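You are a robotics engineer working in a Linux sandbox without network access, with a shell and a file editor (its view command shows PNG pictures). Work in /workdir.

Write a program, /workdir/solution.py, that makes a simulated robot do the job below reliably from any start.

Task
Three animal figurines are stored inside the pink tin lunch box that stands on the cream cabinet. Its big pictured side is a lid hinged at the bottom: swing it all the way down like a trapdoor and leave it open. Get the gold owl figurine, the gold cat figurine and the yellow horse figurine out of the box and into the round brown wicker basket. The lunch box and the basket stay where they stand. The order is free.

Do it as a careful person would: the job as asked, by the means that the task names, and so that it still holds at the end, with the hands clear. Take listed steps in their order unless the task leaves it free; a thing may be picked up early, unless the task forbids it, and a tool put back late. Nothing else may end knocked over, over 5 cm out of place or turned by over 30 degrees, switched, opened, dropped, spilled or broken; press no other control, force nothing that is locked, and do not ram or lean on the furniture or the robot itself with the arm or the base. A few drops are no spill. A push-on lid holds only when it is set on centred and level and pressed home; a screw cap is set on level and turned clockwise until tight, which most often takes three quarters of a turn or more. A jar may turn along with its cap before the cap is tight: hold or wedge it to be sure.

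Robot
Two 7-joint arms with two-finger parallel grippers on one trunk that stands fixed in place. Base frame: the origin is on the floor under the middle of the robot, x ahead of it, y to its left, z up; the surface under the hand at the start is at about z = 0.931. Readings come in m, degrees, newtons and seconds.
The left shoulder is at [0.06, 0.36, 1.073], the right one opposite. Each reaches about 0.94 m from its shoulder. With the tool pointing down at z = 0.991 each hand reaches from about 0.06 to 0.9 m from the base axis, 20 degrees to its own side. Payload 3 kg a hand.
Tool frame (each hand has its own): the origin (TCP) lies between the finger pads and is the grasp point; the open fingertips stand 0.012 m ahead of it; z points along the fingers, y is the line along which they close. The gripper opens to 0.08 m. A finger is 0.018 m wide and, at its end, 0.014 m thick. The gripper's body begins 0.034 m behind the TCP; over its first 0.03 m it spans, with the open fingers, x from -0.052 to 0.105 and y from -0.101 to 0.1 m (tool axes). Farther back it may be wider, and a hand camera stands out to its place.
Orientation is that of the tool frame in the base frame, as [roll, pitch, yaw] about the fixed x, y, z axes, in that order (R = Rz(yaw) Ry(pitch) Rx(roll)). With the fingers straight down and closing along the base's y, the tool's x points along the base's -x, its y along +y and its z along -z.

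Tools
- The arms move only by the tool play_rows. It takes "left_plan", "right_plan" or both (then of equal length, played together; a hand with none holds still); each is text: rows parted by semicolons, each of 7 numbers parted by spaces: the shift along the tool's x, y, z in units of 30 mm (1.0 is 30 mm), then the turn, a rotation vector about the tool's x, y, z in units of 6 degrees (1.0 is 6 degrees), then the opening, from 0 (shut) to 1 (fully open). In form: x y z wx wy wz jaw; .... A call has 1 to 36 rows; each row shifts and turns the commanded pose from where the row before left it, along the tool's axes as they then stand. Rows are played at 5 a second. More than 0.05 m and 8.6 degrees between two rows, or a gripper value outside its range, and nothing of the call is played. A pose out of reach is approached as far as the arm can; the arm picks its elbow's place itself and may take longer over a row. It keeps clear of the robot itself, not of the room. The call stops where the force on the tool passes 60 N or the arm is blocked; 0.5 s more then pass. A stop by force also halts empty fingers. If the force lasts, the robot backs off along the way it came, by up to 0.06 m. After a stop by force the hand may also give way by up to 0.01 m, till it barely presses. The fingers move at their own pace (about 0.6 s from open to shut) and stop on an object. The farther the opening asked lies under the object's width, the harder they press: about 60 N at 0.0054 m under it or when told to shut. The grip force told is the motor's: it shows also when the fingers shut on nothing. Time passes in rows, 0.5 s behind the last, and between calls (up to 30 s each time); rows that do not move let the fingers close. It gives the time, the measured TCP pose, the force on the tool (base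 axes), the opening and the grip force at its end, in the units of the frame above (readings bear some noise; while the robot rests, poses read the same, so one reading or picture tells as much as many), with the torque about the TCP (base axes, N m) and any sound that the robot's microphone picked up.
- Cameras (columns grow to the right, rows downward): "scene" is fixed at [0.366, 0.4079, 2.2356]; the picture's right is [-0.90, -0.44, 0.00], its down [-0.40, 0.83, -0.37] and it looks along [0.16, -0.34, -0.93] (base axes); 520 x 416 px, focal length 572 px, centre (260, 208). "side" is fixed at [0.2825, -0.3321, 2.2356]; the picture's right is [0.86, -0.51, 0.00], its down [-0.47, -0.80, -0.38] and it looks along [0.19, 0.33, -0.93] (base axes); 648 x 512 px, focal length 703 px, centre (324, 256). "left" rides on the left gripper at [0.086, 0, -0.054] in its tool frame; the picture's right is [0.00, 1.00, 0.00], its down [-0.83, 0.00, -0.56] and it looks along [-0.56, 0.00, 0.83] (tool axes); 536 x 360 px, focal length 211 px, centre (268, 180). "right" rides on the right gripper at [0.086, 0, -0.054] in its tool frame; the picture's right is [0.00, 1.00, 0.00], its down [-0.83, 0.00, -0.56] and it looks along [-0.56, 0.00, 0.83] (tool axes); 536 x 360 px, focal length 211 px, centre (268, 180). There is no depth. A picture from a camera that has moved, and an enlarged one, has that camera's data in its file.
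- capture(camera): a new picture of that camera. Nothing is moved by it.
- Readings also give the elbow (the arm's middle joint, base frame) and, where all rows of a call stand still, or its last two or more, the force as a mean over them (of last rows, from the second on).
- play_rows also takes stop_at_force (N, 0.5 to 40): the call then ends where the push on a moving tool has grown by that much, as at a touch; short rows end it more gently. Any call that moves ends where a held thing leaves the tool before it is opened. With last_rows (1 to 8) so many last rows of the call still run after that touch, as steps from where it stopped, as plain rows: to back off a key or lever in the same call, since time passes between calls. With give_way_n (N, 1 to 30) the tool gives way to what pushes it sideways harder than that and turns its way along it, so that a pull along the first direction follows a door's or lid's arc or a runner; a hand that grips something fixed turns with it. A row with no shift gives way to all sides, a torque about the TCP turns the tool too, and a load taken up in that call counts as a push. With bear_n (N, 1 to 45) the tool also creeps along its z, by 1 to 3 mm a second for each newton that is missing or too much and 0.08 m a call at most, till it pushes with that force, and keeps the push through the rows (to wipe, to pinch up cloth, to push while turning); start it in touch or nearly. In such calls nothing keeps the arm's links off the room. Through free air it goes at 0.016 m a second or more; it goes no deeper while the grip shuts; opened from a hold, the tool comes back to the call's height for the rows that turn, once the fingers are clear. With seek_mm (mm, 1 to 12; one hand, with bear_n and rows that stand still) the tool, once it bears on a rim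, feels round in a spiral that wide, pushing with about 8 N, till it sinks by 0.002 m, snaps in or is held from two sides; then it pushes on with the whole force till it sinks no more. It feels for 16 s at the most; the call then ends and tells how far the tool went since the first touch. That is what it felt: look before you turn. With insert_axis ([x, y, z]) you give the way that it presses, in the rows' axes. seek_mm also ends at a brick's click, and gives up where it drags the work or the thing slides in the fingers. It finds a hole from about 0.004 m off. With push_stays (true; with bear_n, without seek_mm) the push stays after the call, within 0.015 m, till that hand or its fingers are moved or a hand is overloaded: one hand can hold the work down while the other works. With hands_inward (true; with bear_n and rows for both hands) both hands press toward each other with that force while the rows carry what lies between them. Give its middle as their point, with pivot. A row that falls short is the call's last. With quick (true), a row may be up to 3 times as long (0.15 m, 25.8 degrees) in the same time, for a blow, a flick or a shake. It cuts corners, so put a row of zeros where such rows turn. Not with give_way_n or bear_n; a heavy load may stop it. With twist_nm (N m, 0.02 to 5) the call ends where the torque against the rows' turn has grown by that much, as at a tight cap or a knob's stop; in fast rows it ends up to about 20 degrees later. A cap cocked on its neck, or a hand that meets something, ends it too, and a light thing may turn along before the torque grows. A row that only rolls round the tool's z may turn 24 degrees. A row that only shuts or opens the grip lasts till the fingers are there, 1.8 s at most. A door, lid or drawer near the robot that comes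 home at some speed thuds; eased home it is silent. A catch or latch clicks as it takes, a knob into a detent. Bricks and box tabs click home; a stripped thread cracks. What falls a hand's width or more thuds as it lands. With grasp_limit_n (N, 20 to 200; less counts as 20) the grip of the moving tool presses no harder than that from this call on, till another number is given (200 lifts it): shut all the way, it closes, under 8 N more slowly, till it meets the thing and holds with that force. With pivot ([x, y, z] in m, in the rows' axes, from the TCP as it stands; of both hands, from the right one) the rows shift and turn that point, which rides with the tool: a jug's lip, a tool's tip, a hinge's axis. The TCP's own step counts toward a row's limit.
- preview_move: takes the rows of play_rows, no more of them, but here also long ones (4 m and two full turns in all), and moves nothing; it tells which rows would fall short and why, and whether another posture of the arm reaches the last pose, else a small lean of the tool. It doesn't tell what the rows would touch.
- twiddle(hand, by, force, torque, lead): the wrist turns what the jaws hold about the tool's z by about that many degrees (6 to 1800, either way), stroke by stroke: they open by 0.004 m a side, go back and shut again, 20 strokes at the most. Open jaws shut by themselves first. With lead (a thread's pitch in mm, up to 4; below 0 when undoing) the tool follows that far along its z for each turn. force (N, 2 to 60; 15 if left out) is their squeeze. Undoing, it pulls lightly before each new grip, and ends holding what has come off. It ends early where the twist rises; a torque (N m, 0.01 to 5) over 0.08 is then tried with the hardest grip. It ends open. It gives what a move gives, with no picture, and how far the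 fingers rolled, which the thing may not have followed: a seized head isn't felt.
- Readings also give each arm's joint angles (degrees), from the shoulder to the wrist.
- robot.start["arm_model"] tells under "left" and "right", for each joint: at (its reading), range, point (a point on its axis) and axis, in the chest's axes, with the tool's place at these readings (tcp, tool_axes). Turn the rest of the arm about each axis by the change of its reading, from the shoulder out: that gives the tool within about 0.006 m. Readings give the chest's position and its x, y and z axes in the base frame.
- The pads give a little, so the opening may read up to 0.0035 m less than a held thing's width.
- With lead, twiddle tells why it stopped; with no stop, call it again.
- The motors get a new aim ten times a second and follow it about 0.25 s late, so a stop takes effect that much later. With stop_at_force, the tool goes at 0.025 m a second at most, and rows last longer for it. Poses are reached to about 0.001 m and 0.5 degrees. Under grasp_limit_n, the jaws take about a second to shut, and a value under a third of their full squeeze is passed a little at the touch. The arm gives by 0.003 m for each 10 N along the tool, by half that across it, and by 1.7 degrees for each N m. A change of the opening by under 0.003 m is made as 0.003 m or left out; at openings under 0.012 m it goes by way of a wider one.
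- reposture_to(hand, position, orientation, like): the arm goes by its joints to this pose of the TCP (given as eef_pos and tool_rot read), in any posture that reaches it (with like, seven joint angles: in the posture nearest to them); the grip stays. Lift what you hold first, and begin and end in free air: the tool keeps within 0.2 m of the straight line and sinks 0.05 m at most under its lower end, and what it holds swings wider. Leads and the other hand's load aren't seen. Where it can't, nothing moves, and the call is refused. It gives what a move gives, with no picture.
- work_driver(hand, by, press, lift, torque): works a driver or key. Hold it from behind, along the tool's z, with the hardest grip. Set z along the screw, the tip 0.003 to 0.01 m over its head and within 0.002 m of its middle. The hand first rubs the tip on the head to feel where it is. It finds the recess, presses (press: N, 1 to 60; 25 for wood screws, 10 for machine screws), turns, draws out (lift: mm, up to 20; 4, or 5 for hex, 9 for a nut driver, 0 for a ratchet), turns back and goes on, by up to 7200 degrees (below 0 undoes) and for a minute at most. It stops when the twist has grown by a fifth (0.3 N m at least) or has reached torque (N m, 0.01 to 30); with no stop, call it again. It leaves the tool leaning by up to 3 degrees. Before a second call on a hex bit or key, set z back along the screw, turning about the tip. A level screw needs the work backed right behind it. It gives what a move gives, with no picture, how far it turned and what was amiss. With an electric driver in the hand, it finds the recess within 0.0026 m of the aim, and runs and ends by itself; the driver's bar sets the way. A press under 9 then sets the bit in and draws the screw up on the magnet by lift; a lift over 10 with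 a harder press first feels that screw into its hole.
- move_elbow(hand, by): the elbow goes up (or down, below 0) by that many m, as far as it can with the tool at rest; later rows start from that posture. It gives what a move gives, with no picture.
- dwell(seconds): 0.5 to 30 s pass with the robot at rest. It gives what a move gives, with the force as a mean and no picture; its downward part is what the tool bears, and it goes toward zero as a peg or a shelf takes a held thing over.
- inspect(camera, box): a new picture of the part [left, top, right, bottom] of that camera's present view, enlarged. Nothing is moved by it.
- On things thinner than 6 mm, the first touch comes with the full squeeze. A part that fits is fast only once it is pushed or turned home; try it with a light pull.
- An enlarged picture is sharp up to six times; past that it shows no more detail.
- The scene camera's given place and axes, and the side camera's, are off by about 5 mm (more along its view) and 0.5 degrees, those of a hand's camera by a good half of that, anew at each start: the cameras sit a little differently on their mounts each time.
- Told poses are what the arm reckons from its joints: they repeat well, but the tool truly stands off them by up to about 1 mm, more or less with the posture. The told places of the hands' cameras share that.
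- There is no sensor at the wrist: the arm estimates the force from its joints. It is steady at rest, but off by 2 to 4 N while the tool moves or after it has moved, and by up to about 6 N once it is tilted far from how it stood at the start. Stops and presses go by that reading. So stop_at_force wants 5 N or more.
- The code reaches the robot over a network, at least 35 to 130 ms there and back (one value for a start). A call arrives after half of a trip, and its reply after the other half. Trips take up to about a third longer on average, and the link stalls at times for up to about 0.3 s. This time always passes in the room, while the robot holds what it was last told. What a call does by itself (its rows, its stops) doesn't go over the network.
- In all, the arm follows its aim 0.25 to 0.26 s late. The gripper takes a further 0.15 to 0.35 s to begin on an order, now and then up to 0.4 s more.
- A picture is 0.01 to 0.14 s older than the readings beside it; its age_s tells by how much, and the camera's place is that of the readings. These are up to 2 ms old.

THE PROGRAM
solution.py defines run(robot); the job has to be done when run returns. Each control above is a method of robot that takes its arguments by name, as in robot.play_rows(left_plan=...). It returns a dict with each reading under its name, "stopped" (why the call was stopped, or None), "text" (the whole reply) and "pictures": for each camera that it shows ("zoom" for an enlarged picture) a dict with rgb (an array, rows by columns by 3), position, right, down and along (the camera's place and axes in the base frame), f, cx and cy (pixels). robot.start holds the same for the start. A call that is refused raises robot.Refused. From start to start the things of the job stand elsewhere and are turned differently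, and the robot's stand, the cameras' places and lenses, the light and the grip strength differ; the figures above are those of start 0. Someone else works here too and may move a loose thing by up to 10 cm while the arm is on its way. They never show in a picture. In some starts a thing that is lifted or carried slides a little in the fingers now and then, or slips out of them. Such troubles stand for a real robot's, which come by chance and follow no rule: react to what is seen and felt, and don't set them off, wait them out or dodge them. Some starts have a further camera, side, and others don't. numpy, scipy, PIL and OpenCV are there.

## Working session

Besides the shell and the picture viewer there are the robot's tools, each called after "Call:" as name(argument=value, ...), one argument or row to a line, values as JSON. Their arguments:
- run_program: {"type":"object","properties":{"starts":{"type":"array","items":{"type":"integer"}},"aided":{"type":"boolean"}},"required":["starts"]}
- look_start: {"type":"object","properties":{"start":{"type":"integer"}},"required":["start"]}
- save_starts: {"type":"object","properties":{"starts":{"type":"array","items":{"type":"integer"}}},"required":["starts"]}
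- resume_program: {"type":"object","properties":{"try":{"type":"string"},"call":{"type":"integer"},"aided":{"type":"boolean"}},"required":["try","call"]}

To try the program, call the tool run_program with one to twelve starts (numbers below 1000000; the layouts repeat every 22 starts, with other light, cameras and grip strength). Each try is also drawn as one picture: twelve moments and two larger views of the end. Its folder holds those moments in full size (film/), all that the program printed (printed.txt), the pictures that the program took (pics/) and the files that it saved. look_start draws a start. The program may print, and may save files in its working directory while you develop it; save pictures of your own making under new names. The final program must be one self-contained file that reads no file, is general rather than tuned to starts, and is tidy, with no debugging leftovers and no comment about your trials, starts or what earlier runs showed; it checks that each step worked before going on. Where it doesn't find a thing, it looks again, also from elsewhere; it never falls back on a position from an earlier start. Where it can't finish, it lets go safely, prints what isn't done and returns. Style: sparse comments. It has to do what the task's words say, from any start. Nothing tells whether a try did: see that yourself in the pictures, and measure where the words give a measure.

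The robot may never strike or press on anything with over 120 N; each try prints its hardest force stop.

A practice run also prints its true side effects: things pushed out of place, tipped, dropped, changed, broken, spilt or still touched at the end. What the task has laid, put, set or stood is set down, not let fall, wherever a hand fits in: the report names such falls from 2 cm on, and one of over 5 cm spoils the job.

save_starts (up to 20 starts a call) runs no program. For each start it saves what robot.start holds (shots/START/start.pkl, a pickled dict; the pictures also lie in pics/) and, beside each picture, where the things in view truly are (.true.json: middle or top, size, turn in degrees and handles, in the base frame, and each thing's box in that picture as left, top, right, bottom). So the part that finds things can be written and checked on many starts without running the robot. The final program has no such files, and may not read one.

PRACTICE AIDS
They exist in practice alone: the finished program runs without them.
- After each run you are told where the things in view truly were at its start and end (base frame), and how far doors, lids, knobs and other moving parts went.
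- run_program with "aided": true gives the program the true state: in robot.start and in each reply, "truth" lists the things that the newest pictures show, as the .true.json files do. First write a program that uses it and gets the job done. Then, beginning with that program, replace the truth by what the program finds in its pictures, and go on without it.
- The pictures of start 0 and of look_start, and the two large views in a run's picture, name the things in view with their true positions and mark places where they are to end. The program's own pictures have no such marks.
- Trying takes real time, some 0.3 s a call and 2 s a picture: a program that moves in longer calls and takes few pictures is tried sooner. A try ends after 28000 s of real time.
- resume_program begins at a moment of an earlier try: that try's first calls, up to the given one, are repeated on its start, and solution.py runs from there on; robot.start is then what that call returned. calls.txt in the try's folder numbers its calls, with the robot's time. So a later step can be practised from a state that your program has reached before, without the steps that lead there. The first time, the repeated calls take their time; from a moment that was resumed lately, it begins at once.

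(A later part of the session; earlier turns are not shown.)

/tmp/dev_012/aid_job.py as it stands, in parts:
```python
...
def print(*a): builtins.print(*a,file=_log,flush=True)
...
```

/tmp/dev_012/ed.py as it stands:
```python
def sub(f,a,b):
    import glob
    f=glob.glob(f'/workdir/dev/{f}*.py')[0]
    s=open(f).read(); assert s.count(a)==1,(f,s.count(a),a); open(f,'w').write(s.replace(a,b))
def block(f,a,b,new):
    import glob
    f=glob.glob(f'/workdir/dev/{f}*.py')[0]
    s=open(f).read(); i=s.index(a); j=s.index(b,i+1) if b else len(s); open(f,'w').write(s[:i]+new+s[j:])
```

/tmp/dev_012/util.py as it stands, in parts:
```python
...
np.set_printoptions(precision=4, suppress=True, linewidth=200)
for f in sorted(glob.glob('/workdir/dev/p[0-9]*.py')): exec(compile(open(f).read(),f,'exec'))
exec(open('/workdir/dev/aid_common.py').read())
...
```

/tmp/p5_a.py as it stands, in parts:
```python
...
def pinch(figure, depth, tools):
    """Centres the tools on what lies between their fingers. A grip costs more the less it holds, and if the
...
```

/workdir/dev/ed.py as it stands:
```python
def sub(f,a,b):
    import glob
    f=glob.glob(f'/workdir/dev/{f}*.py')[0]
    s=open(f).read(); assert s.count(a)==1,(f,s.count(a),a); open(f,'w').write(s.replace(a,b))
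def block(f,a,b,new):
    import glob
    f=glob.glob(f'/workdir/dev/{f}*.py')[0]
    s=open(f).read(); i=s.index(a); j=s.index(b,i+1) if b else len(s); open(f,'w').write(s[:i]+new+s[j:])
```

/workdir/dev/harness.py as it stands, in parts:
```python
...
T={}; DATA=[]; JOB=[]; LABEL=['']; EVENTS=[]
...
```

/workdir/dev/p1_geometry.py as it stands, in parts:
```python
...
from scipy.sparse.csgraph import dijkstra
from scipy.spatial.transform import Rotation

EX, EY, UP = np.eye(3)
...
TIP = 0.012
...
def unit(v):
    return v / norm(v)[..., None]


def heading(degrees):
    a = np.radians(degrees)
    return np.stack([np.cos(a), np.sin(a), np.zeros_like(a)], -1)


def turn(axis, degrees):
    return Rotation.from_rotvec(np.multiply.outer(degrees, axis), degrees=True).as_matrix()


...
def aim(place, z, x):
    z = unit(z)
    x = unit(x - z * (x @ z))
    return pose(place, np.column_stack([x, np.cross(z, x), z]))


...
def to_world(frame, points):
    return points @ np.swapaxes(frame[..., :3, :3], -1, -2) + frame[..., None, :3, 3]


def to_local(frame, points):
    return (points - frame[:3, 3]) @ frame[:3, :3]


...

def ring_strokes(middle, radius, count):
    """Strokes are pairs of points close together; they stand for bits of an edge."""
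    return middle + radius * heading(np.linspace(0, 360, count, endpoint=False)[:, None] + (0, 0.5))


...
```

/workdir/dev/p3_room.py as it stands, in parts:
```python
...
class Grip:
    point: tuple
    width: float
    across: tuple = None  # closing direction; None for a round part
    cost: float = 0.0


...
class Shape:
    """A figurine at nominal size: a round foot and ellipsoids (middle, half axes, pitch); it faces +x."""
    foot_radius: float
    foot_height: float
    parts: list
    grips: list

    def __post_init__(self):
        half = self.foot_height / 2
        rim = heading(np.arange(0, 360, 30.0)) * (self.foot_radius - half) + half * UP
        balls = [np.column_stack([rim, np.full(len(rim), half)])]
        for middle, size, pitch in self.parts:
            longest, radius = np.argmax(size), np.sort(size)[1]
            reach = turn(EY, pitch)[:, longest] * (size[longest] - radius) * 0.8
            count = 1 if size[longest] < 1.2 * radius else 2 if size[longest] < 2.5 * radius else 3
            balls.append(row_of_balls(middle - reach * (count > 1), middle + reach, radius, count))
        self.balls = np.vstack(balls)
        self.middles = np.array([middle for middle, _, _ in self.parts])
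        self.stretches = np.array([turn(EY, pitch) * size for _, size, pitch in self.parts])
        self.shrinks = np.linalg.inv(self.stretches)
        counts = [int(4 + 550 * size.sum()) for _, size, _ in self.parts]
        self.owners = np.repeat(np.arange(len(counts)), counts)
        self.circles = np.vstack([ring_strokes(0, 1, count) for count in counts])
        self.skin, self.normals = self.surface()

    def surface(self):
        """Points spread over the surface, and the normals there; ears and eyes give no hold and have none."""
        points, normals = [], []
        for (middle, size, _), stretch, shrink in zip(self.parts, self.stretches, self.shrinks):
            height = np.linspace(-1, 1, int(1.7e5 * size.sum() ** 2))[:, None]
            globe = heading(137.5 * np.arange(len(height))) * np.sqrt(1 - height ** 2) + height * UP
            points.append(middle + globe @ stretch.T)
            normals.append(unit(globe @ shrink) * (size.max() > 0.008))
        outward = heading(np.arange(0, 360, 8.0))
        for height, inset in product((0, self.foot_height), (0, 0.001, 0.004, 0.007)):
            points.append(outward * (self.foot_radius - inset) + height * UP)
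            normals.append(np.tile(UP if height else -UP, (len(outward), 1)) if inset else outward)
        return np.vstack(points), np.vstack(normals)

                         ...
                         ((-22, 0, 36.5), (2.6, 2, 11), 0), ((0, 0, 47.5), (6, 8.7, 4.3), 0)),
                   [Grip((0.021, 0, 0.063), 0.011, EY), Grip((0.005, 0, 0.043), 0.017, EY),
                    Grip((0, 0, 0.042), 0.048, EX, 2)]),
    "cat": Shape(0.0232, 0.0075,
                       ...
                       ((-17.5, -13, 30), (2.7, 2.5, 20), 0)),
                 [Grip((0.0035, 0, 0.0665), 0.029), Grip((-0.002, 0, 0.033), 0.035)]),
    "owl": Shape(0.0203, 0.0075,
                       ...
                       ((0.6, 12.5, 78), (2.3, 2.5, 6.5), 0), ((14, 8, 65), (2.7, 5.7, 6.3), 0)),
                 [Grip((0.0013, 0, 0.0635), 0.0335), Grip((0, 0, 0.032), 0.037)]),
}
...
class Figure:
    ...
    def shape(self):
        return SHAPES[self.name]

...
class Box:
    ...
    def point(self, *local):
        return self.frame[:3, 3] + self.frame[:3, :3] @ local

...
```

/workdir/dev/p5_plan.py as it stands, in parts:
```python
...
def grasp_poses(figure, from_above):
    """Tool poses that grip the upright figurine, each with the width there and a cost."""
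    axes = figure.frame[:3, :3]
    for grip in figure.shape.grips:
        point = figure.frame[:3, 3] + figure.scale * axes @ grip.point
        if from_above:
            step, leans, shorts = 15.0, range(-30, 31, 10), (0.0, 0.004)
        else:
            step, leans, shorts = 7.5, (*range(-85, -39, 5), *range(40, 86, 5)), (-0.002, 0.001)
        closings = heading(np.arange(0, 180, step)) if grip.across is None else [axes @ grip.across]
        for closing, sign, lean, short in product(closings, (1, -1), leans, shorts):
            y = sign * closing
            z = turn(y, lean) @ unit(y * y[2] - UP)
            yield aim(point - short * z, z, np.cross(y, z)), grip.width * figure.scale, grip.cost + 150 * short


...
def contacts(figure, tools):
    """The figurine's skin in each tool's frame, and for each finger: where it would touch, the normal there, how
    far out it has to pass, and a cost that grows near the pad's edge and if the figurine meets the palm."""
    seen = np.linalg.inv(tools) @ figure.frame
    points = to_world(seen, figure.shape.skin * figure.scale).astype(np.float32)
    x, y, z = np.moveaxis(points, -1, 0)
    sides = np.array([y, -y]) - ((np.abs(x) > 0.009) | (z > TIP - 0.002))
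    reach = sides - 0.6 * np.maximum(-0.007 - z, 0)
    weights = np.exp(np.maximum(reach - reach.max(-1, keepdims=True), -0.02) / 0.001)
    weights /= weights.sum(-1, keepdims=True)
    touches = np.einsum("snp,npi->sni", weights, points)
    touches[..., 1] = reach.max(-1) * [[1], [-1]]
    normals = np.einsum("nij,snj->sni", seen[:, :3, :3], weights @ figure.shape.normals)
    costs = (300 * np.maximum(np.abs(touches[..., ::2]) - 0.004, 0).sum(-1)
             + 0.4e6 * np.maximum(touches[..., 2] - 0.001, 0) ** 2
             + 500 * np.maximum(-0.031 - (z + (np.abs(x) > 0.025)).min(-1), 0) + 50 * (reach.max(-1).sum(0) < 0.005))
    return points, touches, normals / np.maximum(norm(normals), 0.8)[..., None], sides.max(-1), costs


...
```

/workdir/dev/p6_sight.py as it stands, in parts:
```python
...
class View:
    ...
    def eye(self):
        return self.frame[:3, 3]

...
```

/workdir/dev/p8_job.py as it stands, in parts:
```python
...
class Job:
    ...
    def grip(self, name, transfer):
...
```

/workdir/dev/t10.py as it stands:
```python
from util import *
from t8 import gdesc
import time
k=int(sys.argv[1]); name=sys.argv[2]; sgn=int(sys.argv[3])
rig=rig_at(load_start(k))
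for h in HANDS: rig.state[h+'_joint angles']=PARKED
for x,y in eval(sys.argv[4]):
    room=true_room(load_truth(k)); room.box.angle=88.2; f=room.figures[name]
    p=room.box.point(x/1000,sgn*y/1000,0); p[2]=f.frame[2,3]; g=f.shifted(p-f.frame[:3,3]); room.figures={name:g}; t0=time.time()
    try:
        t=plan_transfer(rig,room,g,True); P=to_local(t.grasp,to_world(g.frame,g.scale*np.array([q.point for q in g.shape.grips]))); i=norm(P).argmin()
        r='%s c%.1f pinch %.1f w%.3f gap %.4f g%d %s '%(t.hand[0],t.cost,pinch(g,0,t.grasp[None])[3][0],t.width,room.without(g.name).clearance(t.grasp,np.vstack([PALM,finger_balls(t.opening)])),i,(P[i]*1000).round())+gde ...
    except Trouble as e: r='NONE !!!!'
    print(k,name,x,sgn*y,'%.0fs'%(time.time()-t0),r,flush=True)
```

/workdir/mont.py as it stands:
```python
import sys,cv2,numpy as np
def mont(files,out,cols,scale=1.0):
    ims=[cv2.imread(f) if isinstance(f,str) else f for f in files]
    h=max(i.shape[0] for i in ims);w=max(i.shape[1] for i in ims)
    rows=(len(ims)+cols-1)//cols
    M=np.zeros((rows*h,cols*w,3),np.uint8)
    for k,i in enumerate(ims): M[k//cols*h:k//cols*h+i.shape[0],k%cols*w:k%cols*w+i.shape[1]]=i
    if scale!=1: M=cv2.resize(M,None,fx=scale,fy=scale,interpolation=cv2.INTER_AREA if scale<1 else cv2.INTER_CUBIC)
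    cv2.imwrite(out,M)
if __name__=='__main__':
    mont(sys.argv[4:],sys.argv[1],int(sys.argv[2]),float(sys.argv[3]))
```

```bash
cd /workdir && cat > /tmp/e.py <<'EOF'
import sys; sys.path.insert(0,'/workdir/dev')
from ed import *
sub('p3','''    across: tuple = None  # closing direction; None for a round part
    cost: float = 0.0
''','''    leeway: float = 0.0  # how far the closing direction may differ from the bearing
    bearing: float = 90.0
    cost: float = 0.0
''')
sub('p3','''    grips: list

''','''    grips: list
    plump: bool = False  # the fingers find no hollows in it

''')
sub('p3','''        self.skin, self.normals = self.surface()
''','''        self.skin, self.normals = wrapped(self.surface()[0]) if self.plump else self.surface()
''')
sub('p3','''            height = np.linspace(-1, 1, int(1.7e5 * size.sum() ** 2))[:, None]
            globe = heading(137.5 * np.arange(len(height))) * np.sqrt(1 - height ** 2) + height * UP
            points.append(middle + globe @ stretch.T)
            normals.append(unit(globe @ shrink) * (size.max() > 0.008))
''','''            rays = globe(int(1.7e5 * size.sum() ** 2))
            points.append(middle + rays @ stretch.T)
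            normals.append(unit(rays @ shrink) * (size.max() > 0.008))
''')
sub('p3','''                   [Grip((0.021, 0, 0.063), 0.011, EY), Grip((0.005, 0, 0.043), 0.017, EY),
                    Grip((0, 0, 0.042), 0.048, EX, 2)]),''','''                   [Grip((0.021, 0, 0.063), 0.011), Grip((0.005, 0, 0.043), 0.017),
                    Grip((0, 0, 0.042), 0.048, bearing=0, cost=2)]),''')
sub('p3','''[Grip((0.0035, 0, 0.0665), 0.029), Grip((-0.002, 0, 0.033), 0.035)]),''','''[Grip((0.0035, 0, 0.0665), 0.03, 30), Grip((-0.002, 0, 0.035), 0.039, 15, cost=1)], plump=True),''')
sub('p3','''[Grip((0.0013, 0, 0.0635), 0.0335), Grip((0, 0, 0.032), 0.037)]),''','''[Grip((0.0013, 0, 0.0635), 0.0335, 90), Grip((0, 0, 0.032), 0.037, 90)], plump=True),''')
sub('p1','''def ring_strokes(''','''def globe(count):
    height = np.linspace(-1, 1, count)[:, None]
    return heading(137.5 * np.arange(count)) * np.sqrt(1 - height ** 2) + height * UP


def wrapped(points):
    """Points spread over the convex hull of the given ones, and the normals there."""
    faces, middle = ConvexHull(points).equations, points.mean(0)
    rays = globe(2000) * points.std(0)
    shares = rays @ faces[:, :3].T / -(faces @ (*middle, 1))
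    return middle + rays / shares.max(1, keepdims=True), faces[shares.argmax(1), :3]


def ring_strokes(''')
sub('p1','''from scipy.spatial.transform''','''from scipy.spatial import ConvexHull
from scipy.spatial.transform''')
sub('p5','''        closings = heading(np.arange(0, 180, step)) if grip.across is None else [axes @ grip.across]
''','''        closings = [axes @ heading(grip.bearing + by) for by in np.arange(-90, 90, step) if abs(by) <= grip.leeway]
''')
EOF
python /tmp/e.py; grep -n "ConvexHull\|across" dev/p*.py; grep -o "catB[01] [^|]*" /tmp/g.txt | awk '{printf "%s%s ",$1,$4} END{print ""}' | sed 's/catB0w//g'; cd dev; cat > t23.py <<'EOF'
from util import *
for n in('cat','owl'):
  f=Figure(n,np.eye(4)); print(n,f.shape.skin.min(0),f.shape.skin.max(0))
  for g in f.shape.grips:
   for lean in (80,0):
    out=[]
    for b in range(-90,90,15):
        y=heading(90.+b); z=turn(y,lean)@-UP; t=aim(np.array(g.point),z,np.cross(y,z)); T,w,o,c=pinch(f,0,t[None])
        out.append('%d:w%.0f/%.0f y%+.0f c%.1f'%(b,w[0]*1e3,o[0]*1e3-8,to_local(t,T[0,:3,3])[1]*1e3,c[0]))
    print(g.point[2],lean,' '.join(out))
EOF
python t23.py
```

```text
dev/p1_geometry.py:13:from scipy.spatial import ConvexHull
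dev/p1_geometry.py:124:    faces, middle = ConvexHull(points).equations, points.mean(0)
dev/p5_plan.py:263:    """Corner points of the carry: straight across, round the box's corner, or over the box."""
dev/p6_sight.py:76:        """Looks across each stroke for an edge. Gives the normals, the distances in pixels, and which had one."""
dev/p6_sight.py:276:    down, across = np.gradient(tones * np.float32((1, 1.5, 1.5)), axis=(0, 1))
dev/p6_sight.py:277:    strength = (across ** 2 + down ** 2).sum(-1)
dev/p6_sight.py:278:    edges = np.dstack([(across ** 2 - down ** 2).sum(-1), 2 * (across * down).sum(-1)]) / (strength[..., None] + 0.003)
32.0>32.0 32.5>32.2 32.5>30.8 30.6>30.6 27.4>27.0 33.1>33.1 31.0>31.0 29.7>29.7 28.9>28.9 34.7>34.7 26.0>24.4 30.9>30.9 29.2>29.2 31.0>28.7 31.1>31.1 28.8>28.8 33.6>31.5 31.3>31.3 28.2>27.8 29.1>29.1 28.0>28.0 29.1>29.1 31.1>31.1 33.0>31.8 29.2>28.8 29.5>29.5 31.2>30.9 30.1>29.4 30.0>30.0 30.5>30.5 33.2>33.2 32.5>32.3 31.2>31.0 28.1>28.1 30.3>29.7 28.9>28.7 30.1>29.9 26.6>26.6 33.2>33.2 31.6>30.8 29.7>29.7 29.4>29.4 30.4>29.4 31.2>31.2 31.5>30.9 31.8>31.5 29.2>29.0 28.0>28.0 
cat [-0.0231 -0.0232  0.    ] [0.0232 0.0232 0.0906]
0.0665 80 -90:w33/33 y-0 c2.6 -75:w35/35 y-1 c3.4 -60:w36/36 y-2 c3.1 -45:w37/37 y-2 c6.2 -30:w36/36 y-2 c19.9 -15:w33/33 y-0 c3.9 0:w32/32 y-0 c0.5 15:w32/32 y-0 c0.7 30:w32/32 y-0 c1.6 45:w32/32 y-0 c2.3 60:w32/32 y-0 c3.0 75:w32/32 y-0 c3.9
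0.0665 0 -90:w34/34 y-1 c23.1 -75:w36/36 y-2 c27.1 -60:w37/37 y-2 c26.6 -45:w37/37 y-2 c24.0 -30:w36/36 y-2 c17.0 -15:w33/33 y-0 c12.0 0:w32/32 y-0 c13.9 15:w32/32 y-0 c14.8 30:w32/32 y-0 c16.5 45:w32/32 y-0 c19.8 60:w33/33 y-0 c21.7 75:w33/33 y+0 c22.2
0.035 80 -90:w43/43 y+2 c0.3 -75:w45/45 y+1 c0.5 -60:w46/46 y+0 c0.1 -45:w46/46 y+0 c0.5 -30:w44/44 y+0 c6.7 -15:w42/42 y+0 c3.1 0:w41/41 y+0 c0.4 15:w41/41 y-1 c0.4 30:w41/41 y-2 c0.5 45:w42/42 y-2 c0.6 60:w42/42 y-2 c0.6 75:w43/43 y-2 c0.3
0.035 0 -90:w43/43 y+2 c28.0 -75:w45/45 y+1 c27.1 -60:w46/46 y+0 c26.2 -45:w46/46 y+0 c27.0 -30:w44/44 y+0 c28.8 -15:w42/42 y+0 c32.4 0:w41/41 y-0 c32.5 15:w41/41 y-1 c32.7 30:w41/41 y-2 c32.4 45:w42/42 y-2 c30.8 60:w43/43 y-2 c29.4 75:w43/43 y-2 c28.6
owl [-0.0203 -0.0203 -0.    ] [0.0203 0.0203 0.0845]
0.0635 80 -90:w32/32 y+0 c0.3 -75:w33/33 y+1 c5.1 -60:w35/35 y+1 c2.0 -45:w35/35 y+1 c0.3 -30:w35/35 y+1 c0.2 -15:w34/34 y-0 c0.2 0:w34/34 y-0 c0.1 15:w34/34 y+0 c0.2 30:w35/35 y-1 c0.2 45:w35/35 y-1 c0.2 60:w35/35 y-1 c2.0 75:w33/33 y-1 c5.1
0.0635 0 -90:w32/32 y+0 c7.9 -75:w34/34 y+1 c7.8 -60:w35/35 y+1 c7.0 -45:w35/35 y+1 c6.2 -30:w35/35 y+1 c5.8 -15:w34/34 y-0 c5.1 0:w34/34 y-0 c4.9 15:w34/34 y+0 c5.0 30:w35/35 y-1 c5.3 45:w36/36 y-1 c5.8 60:w35/35 y-1 c5.9 75:w33/33 y-1 c6.5
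0.032 80 -90:w38/38 y+1 c0.2 -75:w38/38 y+1 c0.5 -60:w38/38 y+1 c0.2 -45:w39/39 y+1 c0.2 -30:w39/39 y+0 c0.1 -15:w38/38 y+0 c0.1 0:w39/39 y+0 c0.1 15:w38/38 y-0 c0.1 30:w39/39 y-0 c0.1 45:w39/39 y-1 c0.1 60:w39/39 y-1 c0.2 75:w38/38 y-1 c0.6
0.032 0 -90:w38/38 y+0 c24.1 -75:w38/38 y+1 c23.7 -60:w39/39 y+1 c23.4 -45:w39/39 y+1 c22.8 -30:w39/39 y+0 c22.4 -15:w38/38 y+0 c22.3 0:w39/39 y+0 c22.4 15:w39/39 y-0 c22.3 30:w39/39 y-0 c22.3 45:w39/39 y-1 c22.7 60:w39/39 y-1 c23.5 75:w38/38 y-1 c24.2
```

```bash
cd /workdir/dev; export OMP_NUM_THREADS=1; L="[0,2,3,4,6,9,10,11,15,18,19,22,24,25,27,28,29]"; (python t8.py D "$L" > /tmp/a.txt 2>&1 & for k in 0 1 2 3 5 7 8 10 13 17 18 20; do python t10.py $k cat -1 "[(54,61)]"; done > /tmp/b.txt 2>&1 & wait); cat /tmp/a.txt /tmp/b.txt
```

```text
D 0 o n-0.071 v-0.200 dir 122 11s r BASKET c12.1 pinch 0.8 w0.041 gap 0.0047 fall 0.030 tilt 11 xz+0.1 yaw -65 roll -8 h0.022
D 2 c n-0.074 v+0.078 dir-139 13s l lid c-0.6 pinch 0.6 w0.044 gap 0.0057 fall 0.000 tilt 25 xz-0.4 yaw  43 roll  0 h0.029
D 3 c n-0.183 v-0.255 dir  89 6s r BASKET c3.9 pinch 0.4 w0.043 gap 0.0079 fall 0.000 tilt 53 xz+0.8 yaw  89 roll -0 h0.022
D 4 o n-0.137 v+0.042 dir-100 10s l lid c-1.1 pinch 0.1 w0.039 gap 0.0070 fall 0.000 tilt  1 xz-0.0 yaw  80 roll -0 h0.032
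D 6 c n0.039 v-0.278 dir  63 22s NONE !!!!
D 9 c n-0.205 v-0.088 dir 107 6s r BASKET c4.1 pinch 0.9 w0.047 gap 0.0052 fall 0.000 tilt 35 xz-0.6 yaw -73 roll-10 h0.026
D 10 c n-0.096 v+0.021 dir-107 12s l lid c0.4 pinch 0.3 w0.043 gap 0.0055 fall 0.000 tilt 29 xz+0.5 yaw  72 roll -2 h0.028
D 11 c n-0.199 v-0.087 dir-148 6s l BASKET c6.4 pinch 0.7 w0.045 gap 0.0060 fall 0.006 tilt 37 xz+0.6 yaw  31 roll-10 h0.026
D 15 c n-0.069 v-0.067 dir -75 21s l lid c1.9 pinch 0.5 w0.042 gap 0.0062 fall 0.000 tilt 36 xz+0.6 yaw -74 roll -8 h0.035
D 18 c n0.031 v-0.206 dir-107 7s l BASKET c15.3 pinch 1.0 w0.048 gap 0.0086 fall 0.030 tilt  6 xz+0.1 yaw  74 roll  5 h0.024
D 19 c n-0.030 v+0.076 dir -37 5s r BASKET c4.7 pinch 0.7 w0.047 gap 0.0067 fall 0.000 tilt 23 xz-0.4 yaw -39 roll  2 h0.031
D 22 o n-0.197 v-0.154 dir 107 7s r BASKET c6.4 pinch 0.6 w0.040 gap 0.0068 fall 0.009 tilt 27 xz+0.4 yaw -75 roll -3 h0.022
D 24 o n-0.014 v+0.154 dir  41 17s l lid c0.5 pinch 0.6 w0.040 gap 0.0057 fall 0.000 tilt 49 xz+0.8 yaw  39 roll -3 h0.026
D 25 c n-0.102 v-0.147 dir 134 6s r BASKET c5.8 pinch 0.6 w0.044 gap 0.0060 fall 0.000 tilt 34 xz+0.5 yaw -46 roll  5 h0.024
D 27 c n-0.009 v-0.187 dir -41 9s r BASKET c5.0 pinch 0.7 w0.046 gap 0.0060 fall 0.000 tilt 55 xz+0.8 yaw -36 roll -4 h0.024
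D 28 o n-0.108 v-0.125 dir-132 10s r BASKET c9.9 pinch 1.3 w0.033 gap 0.0050 fall 0.022 tilt 14 xz-0.2 yaw  49 roll  0 h0.018
D 29 c n-0.180 v+0.117 dir-176 10s l lid c-0.1 pinch 1.0 w0.040 gap 0.0057 fall 0.000 tilt  9 xz+0.2 yaw   2 roll -0 h0.019
0 cat 54 -61 12s l c17.4 pinch 16.7 w-0.000 gap 0.0032 g0 [-24. -26.   6.] tilt 81 xz+1.0 yaw -42 roll -8 h0.091
1 cat 54 -61 8s l c8.0 pinch 4.7 w0.028 gap 0.0064 g0 [-17.   2.   2.] tilt 89 xz+0.9 yaw -36 roll-22 h0.084
2 cat 54 -61 8s r c7.3 pinch 3.1 w0.029 gap 0.0054 g0 [-15.   1.   3.] tilt 91 xz+1.0 yaw -18 roll-14 h0.085
3 cat 54 -61 7s l c9.0 pinch 3.3 w0.028 gap 0.0056 g0 [-12.   0.   3.] tilt 91 xz+1.0 yaw -36 roll-17 h0.078
5 cat 54 -61 7s r c7.5 pinch 3.9 w0.027 gap 0.0051 g0 [-19.   2.   2.] tilt 89 xz+1.0 yaw -22 roll-17 h0.088
7 cat 54 -61 7s l c8.5 pinch 4.8 w0.028 gap 0.0072 g0 [-16.   2.   1.] tilt 88 xz+0.9 yaw -38 roll-25 h0.081
8 cat 54 -61 9s l c16.5 pinch 24.6 w0.000 gap 0.0030 g0 [-24. -25.   9.] tilt 81 xz+1.0 yaw -39 roll-10 h0.089
10 cat 54 -61 7s r c8.9 pinch 4.5 w0.023 gap 0.0038 g0 [-23.   2.   3.] tilt 80 xz+1.0 yaw -25 roll-10 h0.090
13 cat 54 -61 7s l c11.3 pinch 3.5 w0.029 gap 0.0039 g0 [-14.   0.   2.] tilt 92 xz+1.0 yaw -37 roll-16 h0.081
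17 cat 54 -61 7s l c8.8 pinch 4.3 w0.029 gap 0.0055 g0 [-13.   1.   0.] tilt 89 xz+0.9 yaw -39 roll-23 h0.078
18 cat 54 -61 9s l c16.3 pinch 21.8 w-0.000 gap 0.0040 g0 [-24. -25.   7.] tilt 81 xz+1.0 yaw -42 roll -9 h0.092
20 cat 54 -61 7s l c8.6 pinch 4.5 w0.030 gap 0.0052 g0 [-13.   1.   2.] tilt 88 xz+0.9 yaw -38 roll-23 h0.081
```

```bash
cd /workdir && cat > /tmp/e.py <<'EOF'
import sys; sys.path.insert(0,'/workdir/dev')
from ed import *
sub('p3','''        self.skin, self.normals = wrapped(self.surface()[0]) if self.plump else self.surface()
''','''        self.skin, self.normals = self.surface()
        self.bulk = wrapped(self.skin) if self.plump else self.skin
''')
block('p1','def wrapped(','def ring_strokes','''def wrapped(points):
    """Points spread over the convex hull of the given ones."""
    faces, middle = ConvexHull(points).equations, points.mean(0)
    rays = globe(1200) * points.std(0)
    return middle + rays / (rays @ faces[:, :3].T / -(faces @ (*middle, 1))).max(1, keepdims=True)


''')
block('p5','    seen = np.linalg.inv(tools) @ figure.frame','    reach = sides','''    def lanes(skin):
        local = to_world(seen, skin * figure.scale).astype(np.float32)
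        x, y, z = np.moveaxis(local, -1, 0)
        return local, np.array([y, -y]) - ((np.abs(x) > 0.009) | (z > TIP - 0.002))

    seen = np.linalg.inv(tools) @ figure.frame
    points, sides = lanes(figure.shape.skin)
    passes = lanes(figure.shape.bulk)[1].max(-1)
    x, _, z = np.moveaxis(points, -1, 0)
''')
sub('p5','touches[..., 1] = reach.max(-1) * [[1], [-1]]','touches[..., 1] = (reach.max(-1) + passes - sides.max(-1)) * [[1], [-1]]')
sub('p5','[..., None], sides.max(-1), costs','[..., None], passes, costs')
EOF
python /tmp/e.py; cd dev; export OMP_NUM_THREADS=1; L="[0,2,3,4,6,9,10,11,15,18,19,22,24,25,27,28,29]"; (python t8.py D "$L" > /tmp/a.txt 2>&1 & for k in $(seq 0 21); do python t10.py $k cat -1 "[(54,61)]"; done > /tmp/b.txt 2>&1 & wait); cat /tmp/a.txt /tmp/b.txt
```

```text
D 0 o n-0.071 v-0.200 dir 122 12s r BASKET c8.4 pinch 0.8 w0.034 gap 0.0054 fall 0.016 tilt 46 xz+0.7 yaw -62 roll -0 h0.019
D 2 c n-0.074 v+0.078 dir-139 8s l BASKET c14.4 pinch 0.2 w0.041 gap 0.0061 fall 0.030 tilt 31 xz+0.5 yaw  40 roll -3 h0.030
D 3 c n-0.183 v-0.255 dir  89 5s r BASKET c4.0 pinch 0.5 w0.040 gap 0.0074 fall 0.000 tilt 49 xz+0.7 yaw  86 roll -6 h0.025
D 4 o n-0.137 v+0.042 dir-100 5s r BASKET c2.3 pinch 0.7 w0.036 gap 0.0064 fall 0.000 tilt 50 xz+0.8 yaw  83 roll -3 h0.032
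D 6 c n0.039 v-0.278 dir  63 9s r BASKET c13.9 pinch 1.2 w0.035 gap 0.0048 fall 0.030 tilt 20 xz-0.3 yaw  48 roll  0 h0.019
D 9 c n-0.205 v-0.088 dir 107 6s r BASKET c4.1 pinch 1.0 w0.042 gap 0.0057 fall 0.000 tilt 46 xz+0.7 yaw -74 roll  5 h0.028
D 10 c n-0.096 v+0.021 dir-107 7s r BASKET c10.3 pinch 1.2 w0.036 gap 0.0060 fall 0.022 tilt 46 xz+0.7 yaw  57 roll  0 h0.030
D 11 c n-0.199 v-0.087 dir-148 6s r BASKET c4.6 pinch 1.2 w0.033 gap 0.0052 fall 0.006 tilt 50 xz+0.8 yaw  26 roll  0 h0.019
D 15 c n-0.069 v-0.067 dir -75 6s r BASKET c6.8 pinch 1.9 w0.048 gap 0.0081 fall 0.000 tilt 50 xz+0.8 yaw -59 roll -1 h0.033
D 18 c n0.031 v-0.206 dir-107 7s l BASKET c12.5 pinch 1.2 w0.036 gap 0.0054 fall 0.030 tilt 22 xz+0.4 yaw  59 roll -0 h0.019
D 19 c n-0.030 v+0.076 dir -37 5s r BASKET c5.9 pinch 0.6 w0.045 gap 0.0113 fall 0.006 tilt 24 xz-0.4 yaw -36 roll  1 h0.034
D 22 o n-0.197 v-0.154 dir 107 7s r BASKET c7.6 pinch 2.1 w0.044 gap 0.0073 fall 0.009 tilt 24 xz+0.4 yaw -58 roll  1 h0.022
D 24 o n-0.014 v+0.154 dir  41 8s r BASKET c8.8 pinch 2.0 w0.043 gap 0.0061 fall 0.006 tilt 33 xz+0.5 yaw  26 roll  7 h0.024
D 25 c n-0.102 v-0.147 dir 134 6s r BASKET c5.5 pinch 0.9 w0.041 gap 0.0072 fall 0.000 tilt 48 xz+0.7 yaw -45 roll 12 h0.028
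D 27 c n-0.009 v-0.187 dir -41 8s r BASKET c5.1 pinch 1.8 w0.049 gap 0.0070 fall 0.000 tilt 44 xz+0.7 yaw -25 roll -7 h0.026
D 28 o n-0.108 v-0.125 dir-132 9s r BASKET c8.5 pinch 0.6 w0.036 gap 0.0053 fall 0.022 tilt 29 xz-0.5 yaw  55 roll -3 h0.021
D 29 c n-0.180 v+0.117 dir-176 6s r BASKET c3.6 pinch 0.9 w0.032 gap 0.0059 fall 0.000 tilt 52 xz+0.8 yaw  19 roll -0 h0.019
0 cat 54 -61 5s l c11.6 pinch 4.8 w0.033 gap 0.0029 g0 [-13.  -1.   4.] tilt 51 xz-0.8 yaw -24 roll -4 h0.062
1 cat 54 -61 6s l c5.8 pinch 0.4 w0.036 gap 0.0056 g0 [-0. -3.  3.] tilt 87 xz+0.9 yaw -36 roll-21 h0.068
2 cat 54 -61 6s r c6.0 pinch 0.2 w0.036 gap 0.0064 g0 [ 1. -2.  2.] tilt 88 xz+1.0 yaw -20 roll-17 h0.068
3 cat 54 -61 6s l c9.4 pinch 0.3 w0.033 gap 0.0023 g0 [-4. -1.  3.] tilt 53 xz-0.8 yaw -29 roll -2 h0.064
4 cat 54 -61 6s l c6.0 pinch 0.2 w0.039 gap 0.0050 g0 [-0. -4. -1.] tilt 83 xz+0.9 yaw -42 roll-27 h0.069
5 cat 54 -61 6s r c5.5 pinch 0.6 w0.038 gap 0.0042 g0 [ 1. -4.  3.] tilt 86 xz+0.9 yaw -35 roll-23 h0.067
6 cat 54 -61 6s r c5.8 pinch 0.2 w0.037 gap 0.0057 g0 [ 1. -3.  2.] tilt 87 xz+0.9 yaw -25 roll-20 h0.068
7 cat 54 -61 5s l c7.3 pinch 0.3 w0.035 gap 0.0047 g0 [-0. -3.  2.] tilt 87 xz+0.9 yaw -32 roll-20 h0.065
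8 cat 54 -61 5s l c11.4 pinch 0.8 w0.033 gap 0.0026 g0 [-5. -0.  4.] tilt 54 xz-0.8 yaw -27 roll  0 h0.067
9 cat 54 -61 6s r c8.5 pinch 0.9 w0.034 gap 0.0038 g0 [-1. -2.  4.] tilt 89 xz+1.0 yaw -16 roll-14 h0.071
10 cat 54 -61 6s r c10.9 pinch 0.9 w0.032 gap 0.0023 g0 [-2. -1.  4.] tilt 89 xz+1.0 yaw -17 roll-13 h0.068
11 cat 54 -61 6s l c6.2 pinch 0.2 w0.035 gap 0.0054 g0 [-0. -2.  2.] tilt 87 xz+0.9 yaw -35 roll-20 h0.067
12 cat 54 -61 6s l c9.9 pinch 0.5 w0.034 gap 0.0056 g0 [-3. -1.  2.] tilt 89 xz+1.0 yaw -35 roll-17 h0.070
13 cat 54 -61 6s l c8.3 pinch 0.3 w0.039 gap 0.0033 g0 [ 1. -4.  1.] tilt 83 xz+0.9 yaw -43 roll-26 h0.066
14 cat 54 -61 6s l c6.5 pinch 0.3 w0.040 gap 0.0050 g0 [ 1. -4.  2.] tilt 83 xz+0.9 yaw -36 roll-25 h0.068
15 cat 54 -61 7s r c6.2 pinch 0.2 w0.036 gap 0.0058 g0 [ 2. -3.  2.] tilt 88 xz+1.0 yaw -19 roll-18 h0.067
16 cat 54 -61 7s r c6.5 pinch 0.6 w0.036 gap 0.0045 g0 [ 1. -2.  3.] tilt 87 xz+0.9 yaw -18 roll-19 h0.068
17 cat 54 -61 6s l c7.5 pinch 0.3 w0.037 gap 0.0038 g0 [ 1. -3.  2.] tilt 84 xz+0.9 yaw -40 roll-24 h0.065
18 cat 54 -61 8s l c22.0 pinch 9.3 w-0.000 gap 0.0029 g0 [ 7. 21.  7.] tilt 60 xz-0.9 yaw -28 roll  7 h0.079
19 cat 54 -61 6s r c5.2 pinch 0.3 w0.038 gap 0.0054 g0 [ 1. -3.  3.] tilt 87 xz+0.9 yaw -28 roll-21 h0.068
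20 cat 54 -61 5s l c7.0 pinch 0.2 w0.037 gap 0.0039 g0 [ 0. -3.  1.] tilt 87 xz+0.9 yaw -37 roll-21 h0.067
21 cat 54 -61 7s r c8.7 pinch 1.2 w0.033 gap 0.0034 g0 [-4. -1.  4.] tilt 90 xz+1.0 yaw -20 roll-11 h0.075
```

```bash
cd /workdir && ls -la . dev runs | head -120 && wc -l dev/p*.py && cat build.sh
```

```text
.:
total 168
drwxr-xr-x 10 agent agent   4096 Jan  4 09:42 .
drwxr-xr-x 22 root  root    4096 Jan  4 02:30 ..
drwxr-xr-x  2 agent agent   4096 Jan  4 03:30 __pycache__
drwxr-xr-x  2 agent agent   4096 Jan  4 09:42 bak
-rwxr-xr-x  1 agent agent    302 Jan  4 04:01 build.sh
drwxr-xr-x  2 agent agent   4096 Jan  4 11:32 dev
-rw-r--r--  1 agent agent    604 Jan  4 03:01 mont.py
drwxr-xr-x  2 agent agent   4096 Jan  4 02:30 pics
drwxr-xr-x 96 agent agent   4096 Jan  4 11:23 runs
drwxr-xr-x 42 agent agent   4096 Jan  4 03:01 shots
-rw-r--r--  1 agent agent 110697 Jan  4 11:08 solution.py
drwxr-xr-x  3 agent agent   4096 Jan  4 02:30 start0
-rw-r--r--  1 agent agent    709 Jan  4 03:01 summ.py
drwxr-xr-x  2 agent agent   4096 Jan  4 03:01 v

dev:
total 308
drwxr-xr-x  2 agent agent  4096 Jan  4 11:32 .
drwxr-xr-x 10 agent agent  4096 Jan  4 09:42 ..
-rw-r--r--  1 agent agent  1590 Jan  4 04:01 aid_common.py
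-rw-r--r--  1 agent agent  7183 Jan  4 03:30 aid_job.py
-rw-r--r--  1 agent agent  2236 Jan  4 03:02 base0.py
-rw-r--r--  1 agent agent   970 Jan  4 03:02 e1.py
-rw-r--r--  1 agent agent  1553 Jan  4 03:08 e2.py
-rw-r--r--  1 agent agent   359 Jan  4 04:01 ed.py
-rw-r--r--  1 agent agent   697 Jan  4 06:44 errs.py
-rw-r--r--  1 agent agent  1552 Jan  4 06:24 grips.py
-rw-r--r--  1 agent agent  5344 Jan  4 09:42 harness.py
-rw-r--r--  1 agent agent   964 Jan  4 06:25 moves.py
-rw-r--r--  1 agent agent   746 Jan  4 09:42 offs.py
-rw-r--r--  1 agent agent  4416 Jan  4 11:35 p1_geometry.py
-rw-r--r--  1 agent agent  7046 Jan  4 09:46 p2_arm.py
-rw-r--r--  1 agent agent 15284 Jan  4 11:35 p3_room.py
-rw-r--r--  1 agent agent  9978 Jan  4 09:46 p4_rig.py
-rw-r--r--  1 agent agent 24348 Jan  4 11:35 p5_plan.py
-rw-r--r--  1 agent agent 21061 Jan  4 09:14 p6_sight.py
-rw-r--r--  1 agent agent 11498 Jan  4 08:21 p7_watch.py
-rw-r--r--  1 agent agent  9951 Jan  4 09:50 p8_job.py
-rw-r--r--  1 agent agent   808 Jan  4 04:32 pics.py
-rw-r--r--  1 agent agent   821 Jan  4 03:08 shelf.py
-rw-r--r--  1 agent agent   911 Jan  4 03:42 show.py
-rwxr-xr-x  1 agent agent   293 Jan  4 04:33 summ.sh
-rw-r--r--  1 agent agent   527 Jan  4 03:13 t1.py
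-rw-r--r--  1 agent agent   926 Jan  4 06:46 t10.py
-rw-r--r--  1 agent agent   943 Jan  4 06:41 t11.py
-rw-r--r--  1 agent agent  1881 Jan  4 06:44 t12.py
-rw-r--r--  1 agent agent   896 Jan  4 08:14 t13.py
-rw-r--r--  1 agent agent  1335 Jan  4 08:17 t14.py
-rw-r--r--  1 agent agent   831 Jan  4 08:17 t15.py
-rw-r--r--  1 agent agent   508 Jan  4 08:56 t16.py
-rw-r--r--  1 agent agent  1209 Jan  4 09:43 t17.py
-rw-r--r--  1 agent agent   670 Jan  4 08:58 t18.py
-rw-r--r--  1 agent agent  1641 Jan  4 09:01 t19.py
-rw-r--r--  1 agent agent  1141 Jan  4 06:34 t2.py
-rw-r--r--  1 agent agent   543 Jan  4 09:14 t20.py
-rw-r--r--  1 agent agent   952 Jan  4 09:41 t21.py
-rw-r--r--  1 agent agent  1078 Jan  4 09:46 t22.py
-rw-r--r--  1 agent agent   470 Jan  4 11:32 t23.py
-rw-r--r--  1 agent agent  1970 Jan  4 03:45 t3.py
-rw-r--r--  1 agent agent  1925 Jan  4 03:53 t3b.py
-rw-r--r--  1 agent agent  2171 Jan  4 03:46 t4.py
-rw-r--r--  1 agent agent  2453 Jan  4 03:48 t5.py
-rw-r--r--  1 agent agent  1759 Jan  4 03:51 t6.py
-rw-r--r--  1 agent agent   915 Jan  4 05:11 t7.py
-rw-r--r--  1 agent agent  2169 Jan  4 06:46 t8.py
-rw-r--r--  1 agent agent  1576 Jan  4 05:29 t9.py
-rw-r--r--  1 agent agent   666 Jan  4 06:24 track.py
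-rw-r--r--  1 agent agent  4018 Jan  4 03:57 util.py
-rw-r--r--  1 agent agent   952 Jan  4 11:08 x_close.py
-rw-r--r--  1 agent agent  1010 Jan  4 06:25 x_depth.py
-rw-r--r--  1 agent agent   499 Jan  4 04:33 x_lid.py

runs:
total 384
drwxr-xr-x 96 agent agent 4096 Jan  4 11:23 .
drwxr-xr-x 10 agent agent 4096 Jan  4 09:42 ..
drwxr-xr-x  4 agent agent 4096 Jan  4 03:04 003_start0
drwxr-xr-x  4 agent agent 4096 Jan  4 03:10 004_start0
drwxr-xr-x  4 agent agent 4096 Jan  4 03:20 005_start3
drwxr-xr-x  4 agent agent 4096 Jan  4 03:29 006_start3
drwxr-xr-x  4 agent agent 4096 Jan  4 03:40 007_start44
drwxr-xr-x  4 agent agent 4096 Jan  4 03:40 007_start49
drwxr-xr-x  4 agent agent 4096 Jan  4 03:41 007_start51
drwxr-xr-x  4 agent agent 4096 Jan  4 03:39 007_start52
drwxr-xr-x  4 agent agent 4096 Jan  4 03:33 007_start54
drwxr-xr-x  4 agent agent 4096 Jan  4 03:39 007_start56
drwxr-xr-x  4 agent agent 4096 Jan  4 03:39 007_start62
drwxr-xr-x  4 agent agent 4096 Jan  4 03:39 007_start63
drwxr-xr-x  4 agent agent 4096 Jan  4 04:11 008_start44
drwxr-xr-x  4 agent agent 4096 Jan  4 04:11 008_start51
drwxr-xr-x  4 agent agent 4096 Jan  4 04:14 009_start51
drwxr-xr-x  4 agent agent 4096 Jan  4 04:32 010_start45
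drwxr-xr-x  4 agent agent 4096 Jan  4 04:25 010_start46
drwxr-xr-x  4 agent agent 4096 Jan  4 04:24 010_start51
drwxr-xr-x  4 agent agent 4096 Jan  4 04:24 010_start54
drwxr-xr-x  4 agent agent 4096 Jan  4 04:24 010_start62
drwxr-xr-x  4 agent agent 4096 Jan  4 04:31 010_start63
drwxr-xr-x  4 agent agent 4096 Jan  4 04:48 011_start45
drwxr-xr-x  4 agent agent 4096 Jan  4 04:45 011_start47
drwxr-xr-x  4 agent agent 4096 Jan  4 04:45 011_start51
drwxr-xr-x  4 agent agent 4096 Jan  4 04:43 011_start63
drwxr-xr-x  4 agent agent 4096 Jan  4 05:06 012_start48
drwxr-xr-x  4 agent agent 4096 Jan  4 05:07 012_start49
drwxr-xr-x  4 agent agent 4096 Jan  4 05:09 012_start50
drwxr-xr-x  4 agent agent 4096 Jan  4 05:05 012_start51
drwxr-xr-x  4 agent agent 4096 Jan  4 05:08 012_start52
drwxr-xr-x  4 agent agent 4096 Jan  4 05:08 012_start53
drwxr-xr-x  4 agent agent 4096 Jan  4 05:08 012_start55
drwxr-xr-x  4 agent agent 4096 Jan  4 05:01 012_start56
drwxr-xr-x  4 agent agent 4096 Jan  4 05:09 012_start57
drwxr-xr-x  4 agent agent 4096 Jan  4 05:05 012_start58
drwxr-xr-x  4 agent agent 4096 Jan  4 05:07 012_start59
drwxr-xr-x  4 agent agent 4096 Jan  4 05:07 012_start60
drwxr-xr-x  4 agent agent 4096 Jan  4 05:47 013_start52
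drwxr-xr-x  4 agent agent 4096 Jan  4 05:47 013_start56
drwxr-xr-x  4 agent agent 4096 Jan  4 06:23 013_start58
drwxr-xr-x  4 agent agent 4096 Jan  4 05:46 013_start59
   149 dev/p1_geometry.py
   137 dev/p2_arm.py
   312 dev/p3_room.py
   209 dev/p4_rig.py
   434 dev/p5_plan.py
   414 dev/p6_sight.py
   240 dev/p7_watch.py
   221 dev/p8_job.py
    15 dev/pics.py
  2131 total
#!/bin/bash
# ./build.sh [dev|<extra dev file>]
cd /workdir; cat dev/p[0-9]*.py > solution.py
if [ -n "$1" ]; then cat dev/aid_common.py dev/harness.py >> solution.py; [ "$1" != dev ] && cat dev/$1.py >> solution.py; fi
python -c "import ast;ast.parse(open('solution.py').read())" && wc -l solution.py
```

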